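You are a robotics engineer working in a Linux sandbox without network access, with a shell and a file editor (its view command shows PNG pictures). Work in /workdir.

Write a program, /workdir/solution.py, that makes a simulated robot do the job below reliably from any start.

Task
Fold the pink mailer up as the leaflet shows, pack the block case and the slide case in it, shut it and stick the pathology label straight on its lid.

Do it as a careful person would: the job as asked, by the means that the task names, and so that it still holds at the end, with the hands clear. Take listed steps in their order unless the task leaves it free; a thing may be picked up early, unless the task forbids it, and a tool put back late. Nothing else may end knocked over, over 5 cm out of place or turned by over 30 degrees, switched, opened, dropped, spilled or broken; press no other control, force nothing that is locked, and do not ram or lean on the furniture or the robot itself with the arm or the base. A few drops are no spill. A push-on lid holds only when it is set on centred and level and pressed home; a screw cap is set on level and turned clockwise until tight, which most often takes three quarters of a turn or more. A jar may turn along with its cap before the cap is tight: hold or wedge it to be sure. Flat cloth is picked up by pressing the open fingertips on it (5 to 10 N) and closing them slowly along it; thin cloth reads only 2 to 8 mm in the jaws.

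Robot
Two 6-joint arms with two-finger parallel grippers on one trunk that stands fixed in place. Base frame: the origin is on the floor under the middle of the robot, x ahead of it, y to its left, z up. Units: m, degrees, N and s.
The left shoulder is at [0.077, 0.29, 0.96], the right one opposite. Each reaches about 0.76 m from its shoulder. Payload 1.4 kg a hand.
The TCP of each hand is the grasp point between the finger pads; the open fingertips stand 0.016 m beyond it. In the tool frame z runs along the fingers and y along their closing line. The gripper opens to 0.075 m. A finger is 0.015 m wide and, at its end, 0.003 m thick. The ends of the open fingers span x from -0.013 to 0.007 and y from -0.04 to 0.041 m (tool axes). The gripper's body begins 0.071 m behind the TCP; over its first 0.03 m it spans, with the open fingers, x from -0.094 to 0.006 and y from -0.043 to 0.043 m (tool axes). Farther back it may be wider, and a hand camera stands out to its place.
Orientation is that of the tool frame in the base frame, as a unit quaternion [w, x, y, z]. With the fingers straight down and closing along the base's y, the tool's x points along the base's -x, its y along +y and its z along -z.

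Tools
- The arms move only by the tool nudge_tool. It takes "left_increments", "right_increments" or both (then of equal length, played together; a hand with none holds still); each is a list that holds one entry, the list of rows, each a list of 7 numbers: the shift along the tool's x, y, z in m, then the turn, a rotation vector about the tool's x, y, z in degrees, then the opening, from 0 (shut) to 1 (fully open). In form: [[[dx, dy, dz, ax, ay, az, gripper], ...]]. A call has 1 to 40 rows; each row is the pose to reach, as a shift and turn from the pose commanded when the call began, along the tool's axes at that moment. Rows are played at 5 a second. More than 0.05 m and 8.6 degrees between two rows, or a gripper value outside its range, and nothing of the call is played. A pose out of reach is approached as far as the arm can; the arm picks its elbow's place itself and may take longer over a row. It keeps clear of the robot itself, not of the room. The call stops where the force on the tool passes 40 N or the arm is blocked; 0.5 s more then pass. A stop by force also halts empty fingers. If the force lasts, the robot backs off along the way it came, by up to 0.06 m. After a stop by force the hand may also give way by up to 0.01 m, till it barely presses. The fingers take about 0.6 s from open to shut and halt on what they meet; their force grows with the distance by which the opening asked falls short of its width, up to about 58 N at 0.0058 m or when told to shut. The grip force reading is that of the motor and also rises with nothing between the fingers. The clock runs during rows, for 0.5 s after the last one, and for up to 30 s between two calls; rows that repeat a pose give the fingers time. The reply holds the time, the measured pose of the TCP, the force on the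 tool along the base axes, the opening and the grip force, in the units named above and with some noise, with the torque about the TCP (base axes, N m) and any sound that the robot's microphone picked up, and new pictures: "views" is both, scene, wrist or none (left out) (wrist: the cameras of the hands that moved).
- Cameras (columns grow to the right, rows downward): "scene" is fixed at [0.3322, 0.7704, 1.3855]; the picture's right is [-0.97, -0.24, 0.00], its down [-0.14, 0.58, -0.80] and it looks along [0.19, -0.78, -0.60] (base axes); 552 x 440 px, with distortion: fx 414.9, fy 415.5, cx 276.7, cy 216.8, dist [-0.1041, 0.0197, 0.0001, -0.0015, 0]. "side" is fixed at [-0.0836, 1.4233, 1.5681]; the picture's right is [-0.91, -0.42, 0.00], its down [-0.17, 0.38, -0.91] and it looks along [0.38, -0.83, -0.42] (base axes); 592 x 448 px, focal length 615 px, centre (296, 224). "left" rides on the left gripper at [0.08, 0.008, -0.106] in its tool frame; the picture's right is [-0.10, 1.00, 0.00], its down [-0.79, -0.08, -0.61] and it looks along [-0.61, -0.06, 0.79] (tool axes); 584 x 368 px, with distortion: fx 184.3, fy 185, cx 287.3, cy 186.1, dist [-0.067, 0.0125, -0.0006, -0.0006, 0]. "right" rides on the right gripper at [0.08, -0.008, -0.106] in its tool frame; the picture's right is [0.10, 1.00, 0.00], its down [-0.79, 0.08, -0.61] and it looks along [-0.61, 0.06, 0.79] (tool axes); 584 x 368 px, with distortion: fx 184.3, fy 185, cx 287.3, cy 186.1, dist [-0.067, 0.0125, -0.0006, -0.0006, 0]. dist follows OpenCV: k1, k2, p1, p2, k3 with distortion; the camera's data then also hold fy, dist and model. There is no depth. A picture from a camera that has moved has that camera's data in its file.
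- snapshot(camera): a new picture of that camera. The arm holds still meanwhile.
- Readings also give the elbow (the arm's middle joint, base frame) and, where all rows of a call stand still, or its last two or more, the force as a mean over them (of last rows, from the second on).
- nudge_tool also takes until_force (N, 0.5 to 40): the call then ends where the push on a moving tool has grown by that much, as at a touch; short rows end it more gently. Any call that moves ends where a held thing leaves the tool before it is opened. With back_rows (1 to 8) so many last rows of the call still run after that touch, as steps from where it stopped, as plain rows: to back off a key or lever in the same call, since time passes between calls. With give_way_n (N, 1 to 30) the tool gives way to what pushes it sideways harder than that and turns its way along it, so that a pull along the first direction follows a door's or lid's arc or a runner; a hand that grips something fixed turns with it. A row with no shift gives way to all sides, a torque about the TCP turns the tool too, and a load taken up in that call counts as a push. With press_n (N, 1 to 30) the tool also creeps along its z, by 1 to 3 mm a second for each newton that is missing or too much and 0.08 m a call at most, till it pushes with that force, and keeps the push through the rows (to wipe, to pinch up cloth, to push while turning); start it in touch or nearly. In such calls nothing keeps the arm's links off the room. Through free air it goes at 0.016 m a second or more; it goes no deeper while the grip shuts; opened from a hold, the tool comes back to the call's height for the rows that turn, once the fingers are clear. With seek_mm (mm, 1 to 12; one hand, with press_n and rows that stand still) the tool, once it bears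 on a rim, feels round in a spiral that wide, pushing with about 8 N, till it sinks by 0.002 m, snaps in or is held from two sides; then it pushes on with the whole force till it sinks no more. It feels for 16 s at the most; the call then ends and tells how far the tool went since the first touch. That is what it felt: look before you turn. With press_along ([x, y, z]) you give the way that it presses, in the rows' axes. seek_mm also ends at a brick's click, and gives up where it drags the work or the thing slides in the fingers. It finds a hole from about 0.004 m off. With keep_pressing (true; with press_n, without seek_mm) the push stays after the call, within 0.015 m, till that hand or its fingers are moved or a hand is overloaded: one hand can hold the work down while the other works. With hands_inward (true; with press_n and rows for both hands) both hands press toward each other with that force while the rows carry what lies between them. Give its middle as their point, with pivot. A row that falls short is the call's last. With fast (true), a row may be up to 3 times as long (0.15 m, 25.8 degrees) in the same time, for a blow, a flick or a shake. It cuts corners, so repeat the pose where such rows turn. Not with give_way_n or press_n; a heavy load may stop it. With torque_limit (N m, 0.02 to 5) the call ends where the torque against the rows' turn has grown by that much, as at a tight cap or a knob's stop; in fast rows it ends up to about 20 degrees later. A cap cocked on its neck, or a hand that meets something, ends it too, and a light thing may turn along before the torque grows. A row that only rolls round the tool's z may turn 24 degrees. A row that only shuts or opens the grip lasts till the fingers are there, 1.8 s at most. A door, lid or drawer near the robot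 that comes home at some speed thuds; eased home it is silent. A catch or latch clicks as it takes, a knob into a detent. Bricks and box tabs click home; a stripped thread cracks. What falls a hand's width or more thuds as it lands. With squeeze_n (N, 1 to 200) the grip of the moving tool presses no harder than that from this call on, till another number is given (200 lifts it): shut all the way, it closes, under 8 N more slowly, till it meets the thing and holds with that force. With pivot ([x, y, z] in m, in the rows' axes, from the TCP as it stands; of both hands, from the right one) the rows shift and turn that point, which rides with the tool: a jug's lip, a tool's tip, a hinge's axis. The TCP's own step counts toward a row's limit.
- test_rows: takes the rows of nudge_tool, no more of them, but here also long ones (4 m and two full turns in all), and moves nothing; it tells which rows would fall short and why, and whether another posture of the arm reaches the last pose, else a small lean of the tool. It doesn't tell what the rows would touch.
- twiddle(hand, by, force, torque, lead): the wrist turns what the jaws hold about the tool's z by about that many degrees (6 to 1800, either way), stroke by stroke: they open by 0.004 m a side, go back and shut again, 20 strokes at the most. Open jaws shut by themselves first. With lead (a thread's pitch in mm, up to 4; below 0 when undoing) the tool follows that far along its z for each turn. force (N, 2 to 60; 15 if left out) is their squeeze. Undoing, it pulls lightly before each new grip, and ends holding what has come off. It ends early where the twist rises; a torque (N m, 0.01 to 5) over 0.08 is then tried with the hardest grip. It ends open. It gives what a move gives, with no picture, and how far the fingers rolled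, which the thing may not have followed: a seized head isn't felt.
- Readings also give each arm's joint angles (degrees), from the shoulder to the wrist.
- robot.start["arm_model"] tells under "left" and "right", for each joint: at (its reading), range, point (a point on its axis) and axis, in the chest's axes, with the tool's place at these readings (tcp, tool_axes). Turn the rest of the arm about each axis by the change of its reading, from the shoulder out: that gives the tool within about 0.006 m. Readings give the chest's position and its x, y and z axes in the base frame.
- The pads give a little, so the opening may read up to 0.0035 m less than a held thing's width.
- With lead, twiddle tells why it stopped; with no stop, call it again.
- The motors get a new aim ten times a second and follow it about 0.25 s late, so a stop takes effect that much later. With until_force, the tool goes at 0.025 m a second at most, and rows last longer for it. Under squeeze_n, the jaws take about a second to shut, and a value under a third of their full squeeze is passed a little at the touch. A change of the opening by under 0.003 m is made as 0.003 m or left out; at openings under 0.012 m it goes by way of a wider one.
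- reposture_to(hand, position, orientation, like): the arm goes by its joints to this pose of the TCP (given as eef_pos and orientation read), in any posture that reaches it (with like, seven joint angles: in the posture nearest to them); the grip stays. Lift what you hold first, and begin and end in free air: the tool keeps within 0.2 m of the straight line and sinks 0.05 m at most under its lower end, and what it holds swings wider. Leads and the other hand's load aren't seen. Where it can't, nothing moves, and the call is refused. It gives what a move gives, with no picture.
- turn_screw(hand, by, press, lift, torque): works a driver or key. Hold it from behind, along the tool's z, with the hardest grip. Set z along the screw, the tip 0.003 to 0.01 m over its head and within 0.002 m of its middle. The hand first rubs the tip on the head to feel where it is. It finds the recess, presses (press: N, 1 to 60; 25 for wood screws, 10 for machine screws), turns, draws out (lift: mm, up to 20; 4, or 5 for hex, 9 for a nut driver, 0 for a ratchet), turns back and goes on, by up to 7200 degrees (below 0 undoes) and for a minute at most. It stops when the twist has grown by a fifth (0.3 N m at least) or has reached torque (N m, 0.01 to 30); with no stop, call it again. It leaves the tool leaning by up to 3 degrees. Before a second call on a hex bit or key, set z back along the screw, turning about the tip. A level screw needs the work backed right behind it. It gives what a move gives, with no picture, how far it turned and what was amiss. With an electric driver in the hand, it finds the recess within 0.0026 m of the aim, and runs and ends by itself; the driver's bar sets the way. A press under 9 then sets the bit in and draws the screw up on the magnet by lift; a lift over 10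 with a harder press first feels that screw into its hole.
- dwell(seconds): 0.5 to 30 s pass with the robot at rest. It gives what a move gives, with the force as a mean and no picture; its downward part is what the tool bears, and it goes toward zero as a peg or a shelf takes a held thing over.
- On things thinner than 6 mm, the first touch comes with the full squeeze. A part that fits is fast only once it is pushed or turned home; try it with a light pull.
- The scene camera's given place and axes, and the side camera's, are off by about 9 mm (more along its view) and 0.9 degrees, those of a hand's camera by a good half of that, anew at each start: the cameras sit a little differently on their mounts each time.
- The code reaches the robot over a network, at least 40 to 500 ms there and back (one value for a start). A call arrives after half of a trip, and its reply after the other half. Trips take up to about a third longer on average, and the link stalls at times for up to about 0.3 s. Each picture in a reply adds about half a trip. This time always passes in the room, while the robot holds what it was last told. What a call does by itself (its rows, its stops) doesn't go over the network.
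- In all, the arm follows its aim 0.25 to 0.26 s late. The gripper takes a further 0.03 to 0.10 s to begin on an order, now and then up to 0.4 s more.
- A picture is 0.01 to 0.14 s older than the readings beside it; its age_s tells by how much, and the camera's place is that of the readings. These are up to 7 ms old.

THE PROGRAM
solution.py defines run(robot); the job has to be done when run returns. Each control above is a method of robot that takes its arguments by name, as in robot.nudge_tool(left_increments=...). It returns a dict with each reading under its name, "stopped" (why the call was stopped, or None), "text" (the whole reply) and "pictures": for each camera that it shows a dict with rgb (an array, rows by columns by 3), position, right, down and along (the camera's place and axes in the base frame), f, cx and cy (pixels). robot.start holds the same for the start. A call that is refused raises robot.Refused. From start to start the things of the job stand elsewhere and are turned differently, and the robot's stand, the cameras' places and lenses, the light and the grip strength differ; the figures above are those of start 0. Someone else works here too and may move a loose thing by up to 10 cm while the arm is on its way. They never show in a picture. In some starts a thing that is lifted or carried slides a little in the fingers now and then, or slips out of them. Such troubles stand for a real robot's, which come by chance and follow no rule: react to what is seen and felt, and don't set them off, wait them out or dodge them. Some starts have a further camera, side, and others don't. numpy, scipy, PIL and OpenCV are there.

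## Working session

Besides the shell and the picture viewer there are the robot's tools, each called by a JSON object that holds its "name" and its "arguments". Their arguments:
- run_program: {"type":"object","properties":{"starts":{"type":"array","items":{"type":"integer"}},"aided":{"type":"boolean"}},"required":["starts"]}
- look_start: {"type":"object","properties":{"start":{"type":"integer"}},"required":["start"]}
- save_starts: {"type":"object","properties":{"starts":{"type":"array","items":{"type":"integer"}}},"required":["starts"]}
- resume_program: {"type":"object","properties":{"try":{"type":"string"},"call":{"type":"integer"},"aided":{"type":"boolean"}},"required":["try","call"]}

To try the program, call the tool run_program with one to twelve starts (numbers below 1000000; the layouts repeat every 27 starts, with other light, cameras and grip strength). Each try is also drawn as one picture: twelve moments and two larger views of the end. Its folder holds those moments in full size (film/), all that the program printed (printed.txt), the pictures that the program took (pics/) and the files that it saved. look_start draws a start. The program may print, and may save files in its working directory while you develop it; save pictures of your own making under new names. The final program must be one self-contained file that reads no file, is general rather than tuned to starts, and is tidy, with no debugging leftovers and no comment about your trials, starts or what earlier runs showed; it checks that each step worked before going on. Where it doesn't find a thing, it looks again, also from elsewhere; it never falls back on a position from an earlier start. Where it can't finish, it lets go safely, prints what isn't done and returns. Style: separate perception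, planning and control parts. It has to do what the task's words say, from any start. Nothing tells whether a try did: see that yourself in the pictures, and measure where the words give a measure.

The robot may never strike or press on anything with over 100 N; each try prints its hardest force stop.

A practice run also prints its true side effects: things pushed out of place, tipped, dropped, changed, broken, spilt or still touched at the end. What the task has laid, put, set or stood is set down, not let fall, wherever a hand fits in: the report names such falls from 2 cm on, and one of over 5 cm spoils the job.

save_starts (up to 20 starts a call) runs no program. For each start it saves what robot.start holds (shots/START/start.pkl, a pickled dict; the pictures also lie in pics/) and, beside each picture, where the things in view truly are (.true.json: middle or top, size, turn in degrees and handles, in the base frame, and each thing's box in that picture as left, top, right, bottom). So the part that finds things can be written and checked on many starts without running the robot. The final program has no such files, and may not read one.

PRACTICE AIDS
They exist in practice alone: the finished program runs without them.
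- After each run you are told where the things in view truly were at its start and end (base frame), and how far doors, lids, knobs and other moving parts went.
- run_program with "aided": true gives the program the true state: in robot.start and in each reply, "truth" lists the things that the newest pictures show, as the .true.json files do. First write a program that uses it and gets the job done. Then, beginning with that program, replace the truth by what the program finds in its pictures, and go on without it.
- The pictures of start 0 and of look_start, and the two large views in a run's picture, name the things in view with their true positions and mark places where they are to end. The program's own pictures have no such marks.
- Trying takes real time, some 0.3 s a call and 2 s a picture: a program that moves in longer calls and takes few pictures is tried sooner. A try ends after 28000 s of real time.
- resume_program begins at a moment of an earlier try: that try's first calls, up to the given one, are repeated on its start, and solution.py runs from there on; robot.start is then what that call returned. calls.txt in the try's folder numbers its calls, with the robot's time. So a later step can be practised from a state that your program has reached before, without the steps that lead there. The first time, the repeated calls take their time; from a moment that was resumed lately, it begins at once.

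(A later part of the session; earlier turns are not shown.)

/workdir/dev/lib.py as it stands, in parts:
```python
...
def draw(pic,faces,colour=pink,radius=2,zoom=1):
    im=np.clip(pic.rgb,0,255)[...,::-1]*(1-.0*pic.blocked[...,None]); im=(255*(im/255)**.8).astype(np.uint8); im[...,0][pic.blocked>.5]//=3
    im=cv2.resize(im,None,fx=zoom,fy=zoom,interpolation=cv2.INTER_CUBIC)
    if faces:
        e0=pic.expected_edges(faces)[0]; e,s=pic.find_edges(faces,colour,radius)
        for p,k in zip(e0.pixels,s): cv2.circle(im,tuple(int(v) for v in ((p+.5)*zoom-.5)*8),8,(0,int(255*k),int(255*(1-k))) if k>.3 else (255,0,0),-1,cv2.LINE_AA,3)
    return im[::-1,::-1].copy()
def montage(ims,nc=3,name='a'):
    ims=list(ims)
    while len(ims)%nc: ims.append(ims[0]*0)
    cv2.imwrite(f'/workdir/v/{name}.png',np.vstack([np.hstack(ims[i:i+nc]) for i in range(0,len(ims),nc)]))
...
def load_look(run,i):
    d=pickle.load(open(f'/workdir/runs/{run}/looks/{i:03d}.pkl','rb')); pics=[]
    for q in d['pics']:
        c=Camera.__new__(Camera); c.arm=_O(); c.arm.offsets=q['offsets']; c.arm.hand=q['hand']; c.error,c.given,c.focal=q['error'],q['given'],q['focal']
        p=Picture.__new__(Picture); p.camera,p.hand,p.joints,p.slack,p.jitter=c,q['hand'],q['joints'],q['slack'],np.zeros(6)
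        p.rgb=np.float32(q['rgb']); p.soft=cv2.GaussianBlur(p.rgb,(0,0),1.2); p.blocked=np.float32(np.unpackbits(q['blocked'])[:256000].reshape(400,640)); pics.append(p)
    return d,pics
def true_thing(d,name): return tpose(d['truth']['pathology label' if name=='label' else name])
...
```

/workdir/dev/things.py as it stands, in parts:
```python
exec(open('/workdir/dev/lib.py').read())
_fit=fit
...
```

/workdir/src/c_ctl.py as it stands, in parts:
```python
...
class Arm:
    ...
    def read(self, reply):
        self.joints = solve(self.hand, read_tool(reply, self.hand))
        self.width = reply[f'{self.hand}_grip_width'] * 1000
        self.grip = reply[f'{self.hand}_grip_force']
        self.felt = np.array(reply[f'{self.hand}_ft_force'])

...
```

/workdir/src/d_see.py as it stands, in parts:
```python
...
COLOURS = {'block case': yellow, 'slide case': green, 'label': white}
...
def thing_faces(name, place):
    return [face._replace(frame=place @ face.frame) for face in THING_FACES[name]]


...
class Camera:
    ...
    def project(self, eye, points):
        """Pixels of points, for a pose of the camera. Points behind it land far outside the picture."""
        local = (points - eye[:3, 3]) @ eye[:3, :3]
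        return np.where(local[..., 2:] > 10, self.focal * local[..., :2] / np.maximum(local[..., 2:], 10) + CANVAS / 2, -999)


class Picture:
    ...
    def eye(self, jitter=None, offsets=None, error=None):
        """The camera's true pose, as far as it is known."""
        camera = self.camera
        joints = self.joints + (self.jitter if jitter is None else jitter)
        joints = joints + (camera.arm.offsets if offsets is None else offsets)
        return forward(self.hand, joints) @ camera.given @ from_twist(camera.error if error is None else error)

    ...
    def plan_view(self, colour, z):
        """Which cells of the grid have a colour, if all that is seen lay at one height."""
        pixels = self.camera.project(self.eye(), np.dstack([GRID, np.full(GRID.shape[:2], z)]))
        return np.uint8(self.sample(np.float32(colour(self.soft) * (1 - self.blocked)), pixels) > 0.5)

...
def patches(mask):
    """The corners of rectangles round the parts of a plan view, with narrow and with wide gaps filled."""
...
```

```bash
cd /workdir; head -100 runs/064_start20/log.txt | cut -c1-200
```

```text
== making the left wall | call 351 661s
   352 travel<park L[-293 -83 183] e[2.9 11.8 8.1] F[1 -1 -1] w18.0
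   choose 20 start_side<close_side<close_left 1 [] [108. 163.  20.  50. 177.  40.  68. 365. 360. 372. 352.]
   356 travel<catch L[-199 -14 4] e[1.4 -4.0 -0.1] F[-1 -0 8] w42.0 || M(408 45|-89 t0) F=88 B=87 RFE=90 RBE=90 RO=90 RT=82 RI=99
   358 catch<start_side L[-197 -13 5] e[-2.5 -3.5 0.2] F[-6 -1 9] w42.5 || 
   360 catch<start_side L[-126 -10 108] e[15.1 0.4 -3.6] F[-0 -1 -1] w42.0 || LFE=93 LBE=78
   361 rise<start_side L[-197 -7 90] e[3.6 2.9 1.1] F[-0 1 0] w42.0
   362 travel<visit L[-170 -112 126] e[-1.2 -1.6 0.5] F[1 1 1] w42.0
 SEE#0 0.68 3s [407.4 46.9 -89.5] moved[-0.6 -1.8 0.0]-0.7 F=89 B=85 Tk=-3 RFE=90 RBE=90 RO=92 RT=85 RI=93 LFE=93 LBE=77
   true M(408 45 1|-89 t0) F=88 B=87 RFE=90 RBE=90? RO=90 RT=82 RI=99 LFE=93 LBE=78 | err [-2.0 -0.6 -1.2]-0.5  Tk=-3 RI=-5 RT=4
   choose 20 start_side<close_side<close_left 1 [] [108. 163.  20.  50. 177.  40.  68. 364. 360. 372. 352.]
   366 travel<catch L[-202 -18 4] e[-1.9 -7.6 -0.2] F[-1 -2 6] w42.0 || 
   368 catch<start_side L[-200 -17 4] e[-5.3 -7.2 -0.4] F[-6 -2 8] w42.5 || 
   370 catch<start_side L[-136 -13 107] e[5.6 -3.2 -5.0] F[-1 -0 1] w42.3 || LO=38 LT=19 LI=14
   371 rise<start_side L[-200 -4 90] e[0.7 6.5 0.6] F[0 -0 -0] w42.0
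   372 travel<visit L[-167 -113 126] e[0.1 -1.4 -0.0] F[0 2 1] w42.0
 SEE#1 0.70 3s [407.3 47.3 -89.9] moved[-0.4 -0.1 0.0]-0.4 F=89 B=86 Tk=-3 RFE=91 RBE=90 RO=91 RT=85 RI=93 LFE=94 LBE=80 LO=14 LT=8
   true M(408 45 1|-89 t0) F=88 B=87 RFE=90 RBE=90? RO=90 RT=82 RI=99 LFE=93 LBE=81 LO=38? LT=7? | err [-2.3 -0.7 -1.2]-0.9  RI=-6 RT=3
   choose 5 roll_over<close_side<close_left 5 [26] [176.  78.  20.   5. 103.   9.  24. 269. 264. 276. 256.]
   376 travel<roll_over L[-214 -1 26] e[-3.6 -2.4 1.0] F[-1 1 0] w10.0 || LO=15 LT=7 LI=1
   378 roll_over<close_side L[-82 -5 96] e[0.5 -3.9 -2.7] F[-3 -1 2] w61.5 || LBE=91 LO=90 LT=29 LI=13
   380 roll_over<close_side L[-66 -6 52] e[-4.7 -4.7 -5.3] F[-1 -1 2] w53.0 || LT=98
   382 roll_over<close_side L[-73 -4 32] e[-7.5 -2.8 -1.7] F[1 1 3] w31.2 || LFE=90 LI=54
   >> 383 heard: click
   >> 383 stopped in row 6 (left hand): the held thing left the tool; the commanded pose is now the measured one
   385 roll_over<close_side L[-82 -2 22] e[-3.1 -1.4 -0.2] F[3 -1 5] w9.7 g3 || LT=82 LI=98
   386 close_side<close_left L[-82 -6 20] e[-0.9 -3.6 -2.4] F[2 2 15] w8.8 g41
   387 let_go<close_left L[-80 -33 95] e[0.5 4.2 1.0] F[-0 1 -1] w23.8
   388 let_go<close_left R[84 -41 92] e[1.4 -2.0 -5.7] F[-0 1 -1] w24.0
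   389 travel<visit L[-82 -114 137] e[-2.4 -1.9 0.3] F[2 1 0] w23.8
 SEE#2 0.66 2s [405.5 47.3 -90.1] moved[0.1 -1.7 0.0]-0.2 F=91 B=88 RFE=90 RBE=90 RO=89 RT=86 RI=92 LFE=90 LBE=90 LO=91 LT=86 LI=93
   true M(408 45 1|-90 t0) F=89 B=89 RFE=90 RBE=90? RO=90 RT=82 RI=97 LFE=89 LBE=90? LO=90? LT=82 LI=98 | err [-2.3 -2.5 -1.2]-0.1  RI=-5 RT=4 LI=-5 LT=4
== packing the block case | call 391 752s
   392 travel<park L[-293 -99 172] e[-1.0 -1.4 -2.8] F[1 -1 -1] w23.8
   choose 5 best_grip<hover<pack 9 [5, 30] [ 76. 309.  20. 503.  60.  40.  83.  12.   5.  32.]
   394 travel<hover R[294 153 54] e[3.6 -7.4 -5.4] F[-0 -0 1] w74.7 || 
 THING#3 block case 0.76 [564.0 -235.8 745.3]-87.0 err[-0.2 0.1 -2.7]-0.0
   choose 6 best_grip<hover<pack 9 [5, 30] [185.  76.  20.  50.  55.   6.  10. 178. 190. 187.]
   choose 6 best_grip<pack 9 [5, 30] [185.  76.  20.  50.  55.   6.  10. 178. 190. 187.]
   397 pack R[291 157 12] e[1.7 -3.5 -1.1] F[1 0 3] w62.0 || 
   398 settle<pack R[291 157 13] e[1.5 -3.0 0.2] F[2 3 2] w62.0
   399 settle<pack R[291 157 13] e[1.5 -3.0 0.2] F[1 3 2] w62.0
   402 pack R[293 156 55] e[1.9 -1.4 -8.2] F[1 -0 -1] w46.5 g21 || 
   404 travel<pack R[29 -36 97] e[4.1 -9.6 -2.8] F[0 0 0] w46.5 g21 || 
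 SEE#4 0.61 0s [407.3 46.2 -90.1] moved[1.1 1.8 0.0]0.0 F=90 B=87 RFE=91 RBE=90 RO=89 RT=86 RI=93 LFE=90 LBE=90 LO=90 LT=86 LI=94
   true M(408 45 1|-90 t0) F=89 B=89 RFE=90? RBE=90? RO=90 RT=82 RI=97 LFE=89 LBE=90? LO=90 LT=82 LI=98 | err [-1.2 -0.7 -1.2]-0.1  RI=-5 RT=4 LI=-4 LT=4
 HELD#5 block case 0.63 [-6.2 -4.2 0.3]0.9
   409 pack R[33 -15 15] e[4.5 -6.8 -4.5] F[-1 0 1] w46.5 g21 || B=89
   411 pack R[31 -12 8] e[2.5 -3.9 -1.4] F[0 -1 8] w46.5 g22 || 
   413 let_case_go<pack R[29 -21 88] e[-0.1 -1.3 -6.3] F[-0 1 -1] w58.5 || 
   414 travel<visit R[49 -12 158] e[2.4 -4.1 -3.1] F[-2 3 -0] w58.5
 THING#6 block case 0.82 [408.4 18.0 740.7]-179.4 err[-2.5 -3.0 -2.3]-0.4
== packing the slide case | call 415 800s
   416 travel<park L[-294 -101 176] e[-0.5 -1.7 0.4] F[-1 2 0] w23.8
   choose 6 best_grip<hover<pack 9 [0, 30] [171.  75.  20.  50.  57.   6.   6. 243. 223.]
   418 travel<hover R[300 86 54] e[5.5 -4.5 -2.9] F[0 1 0] w75.0 || 
 THING#7 slide case 0.37 NONE
   420 travel<visit R[290 63 121] e[1.7 -2.9 -4.3] F[0 2 0] w75.0
 THING#8 slide case 0.37 NONE
   422 travel<visit R[247 68 124] e[1.4 -1.3 -3.3] F[1 -3 -1] w75.0
 THING#9 slide case 0.37 NONE
   424 travel<park L[-294 -102 173] e[-0.8 -2.9 -2.1] F[1 -2 -1] w23.8
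   425 travel<visit R[276 197 124] e[-0.1 -2.2 -3.6] F[-1 -4 -1] w75.0
 THING#10 slide case 0.37 NONE
   427 travel<visit R[386 15 126] e[-0.4 -4.2 -1.1] F[-0 2 -1] w75.0
 THING#11 slide case 0.61 [493.9 -241.2 745.9]-86.6 err[1.3 1.9 -2.1]0.4
   choose 6 best_grip<hover<pack 9 [0, 30] [171.  75.  20.  50.  57.   6.   6. 243. 223.]
   choose 6 best_grip<hover<pack 9 [0, 30] [171.  75.  20.  50.  57.   6.   6. 243. 223.]
   430 travel<hover R[298 82 56] e[4.0 -5.5 -2.4] F[0 -3 -0] w75.0 || 
 THING#12 slide case 0.61 [490.3 -235.7 746.5]-86.8 err[-4.4 -1.5 -1.5]0.2
   choose 6 best_grip<hover<pack 9 [0, 30] [171.  75.  20.  50.  57.   6.   6. 243. 223.]
   choose 6 best_grip<pack 9 [0, 30] [171.  75.  20.  50.  57.   6.   6. 243. 223.]
   433 pack R[289 79 13] e[0.9 -5.3 -1.3] F[-0 -0 1] w48.3 || 
   434 settle<pack R[291 81 13] e[2.9 -3.3 -1.1] F[-1 -2 0] w48.3
   435 settle<pack R[289 81 14] e[0.7 -2.8 -0.5] F[-1 -1 0] w48.3
   438 pack R[291 83 58] e[1.9 -0.6 -5.9] F[1 -1 -1] w31.5 g25 || 
   440 travel<pack R[-27 -37 91] e[3.4 -8.7 -7.7] F[-2 2 -1] w31.5 g24 || 
 SEE#13 0.60 0s [404.8 46.7 -89.1] moved[-0.5 -2.5 0.0]1.0 F=91 B=88 RFE=91 RBE=90 RO=89 RT=87 RI=93 LFE=90 LBE=90 LO=91 LT=86 LI=94
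   true M(406 45 1|-89 t0) F=89 B=89 RFE=90? RBE=90? RO=90? RT=82 RI=97 LFE=90 LBE=90 LO=90 LT=82 LI=98 | err [-1.8 -1.1 -1.2]-0.1  RI=-4 LI=-4 RT=5 LT=4
 HELD#14 slide case 0.49 [-1.6 -0.4 0.0]-2.3
   445 pack R[-25 -12 14] e[5.2 -6.9 -4.7] F[-1 -0 0] w31.5 g24 || M(405 44|-88 t0)
   447 pack R[-26 -9 9] e[3.3 -4.2 -0.2] F[-1 -2 9] w31.5 g24 || 
   449 let_case_go<pack R[-30 -19 89] e[-0.3 -2.4 -5.3] F[0 0 -1] w43.5 || 
   450 travel<visit R[-11 -13 156] e[0.2 -3.3 -4.4] F[2 -2 -1] w43.5
 THING#15 slide case 0.29 NONE
   452 travel<visit R[18 -31 147] e[2.2 -4.2 -6.2] F[-1 3 -0] w43.5
 THING#16 slide case 0.32 NONE
   454 travel<visit R[-30 -32 157] e[0.5 -2.3 -2.2] F[0 0 0] w43.5
 THING#17 slide case 0.32 NONE
   456 travel<visit R[43 -52 135] e[3.0 -5.9 -2.1] F[-1 1 -0] w43.5
 THING#18 slide case 0.32 NONE
== packing the slide case | call 457 874s
   458 travel<park L[-295 -90 176] e[-0.7 1.4 0.6] F[0 1 0] w23.8
   choose 5 best_grip<hover<pack 9 [0, 30] [174.  72.  20.  50.  57.   6.   5. 245. 225.]
   460 travel<hover R[294 75 56] e[3.0 -6.5 -3.3] F[0 -1 1] w74.5 || 
 THING#19 slide case 0.32 NONE
   462 travel<visit R[286 55 124] e[2.7 -2.0 -3.7] F[-0 2 -0] w74.5
 THING#20 slide case 0.32 NONE
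   464 travel<visit R[249 65 125] e[0.8 -1.9 -2.5] F[1 -2 -1] w74.5
 THING#21 slide case 0.32 NONE
```

```bash
cd /workdir; cat > /tmp/v.py <<'EOF'
exec(open('/workdir/dev/lib.py').read())
ims=[]
def crop(pic,name,T,z0):
    c=pic.camera.project(pic.eye(),T[:3,3])
    z=2; a=draw(pic,thing_faces(name,T),COLOURS[name],3,z)[::-1,::-1]; m=cv2.resize(np.uint8(255*COLOURS[name](pic.soft)*(1-pic.blocked)),None,fx=z,fy=z)[...,None].repeat(3,2)
    f=lambda im:cv2.getRectSubPix(np.ascontiguousarray(im),(300,240),tuple(map(float,c*z)))[::-1,::-1]
    ims.append(np.vstack([f(a),f(m)]))
    print([ (np.linalg.norm(np.diff(c[:3],axis=0),axis=1).round(),c.mean(0).round()) for c in patches(pic.plan_view(COLOURS[name],z0+9))])
for i in (7,8,9,15,17):
    d,pics=load_look('064_start20',i); crop(pics[0],d['name'],true_thing(d,d['name']),d['z'])
montage(ims,5)
EOF
python3 /tmp/v.py
```

```text
[(array([28., 32.]), array([ 492., -272.])), (array([40., 32.]), array([ 492., -266.]))]
[]
[]
[(array([28., 84.]), array([402.,  76.]))]
[]
```

View /workdir/v/a.png

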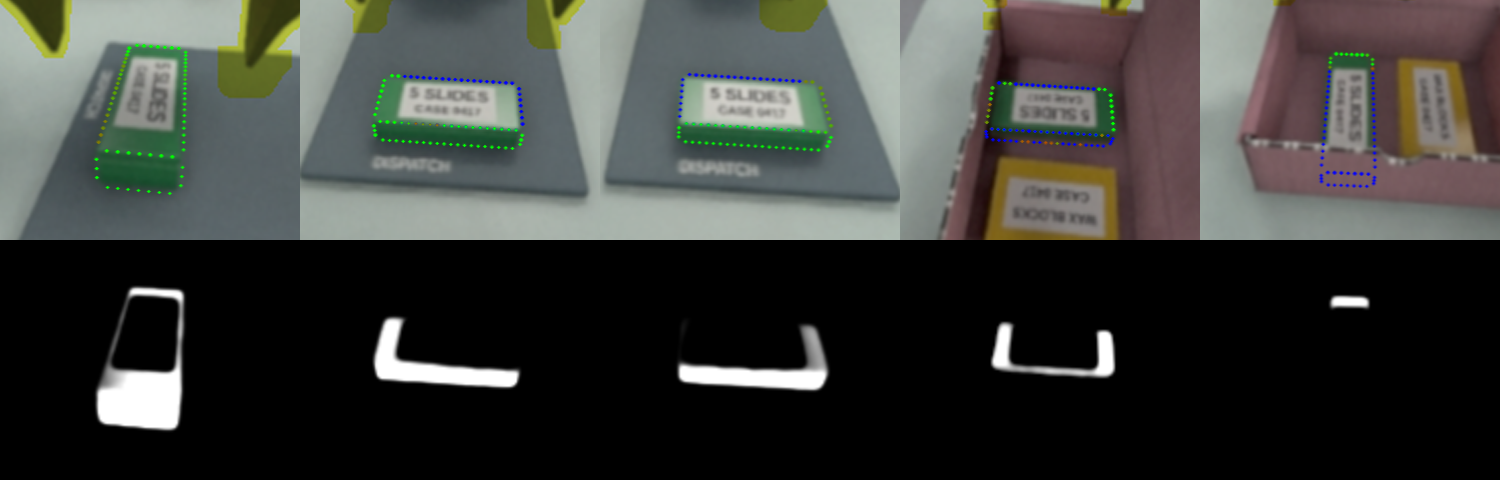

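```bash
cd /workdir; wc src/*.py; cat dev/m2.py
```

```text
   203    898   7455 src/a_geom.py
   138    879   6212 src/b_kin.py
   185    986   8566 src/c_ctl.py
   493   2954  25806 src/d_see.py
   350   2152  17450 src/e_plan.py
   282   1704  15707 src/f_skills.py
   558   3562  32660 src/g_job.py
   144    639   9255 src/h.py
  2353  13774 123111 total
TWEAK={'peek':['catch','bend','push_over','straighten','set_front_ear','raise_back','roll_over','lock_side','shift_box','pack','start_tuck','shut_lid','follow','lay_label','take_label'],'cams':['scene'],'left':{'adrift':True}}
RESUME='059_start20/ck_351'
```

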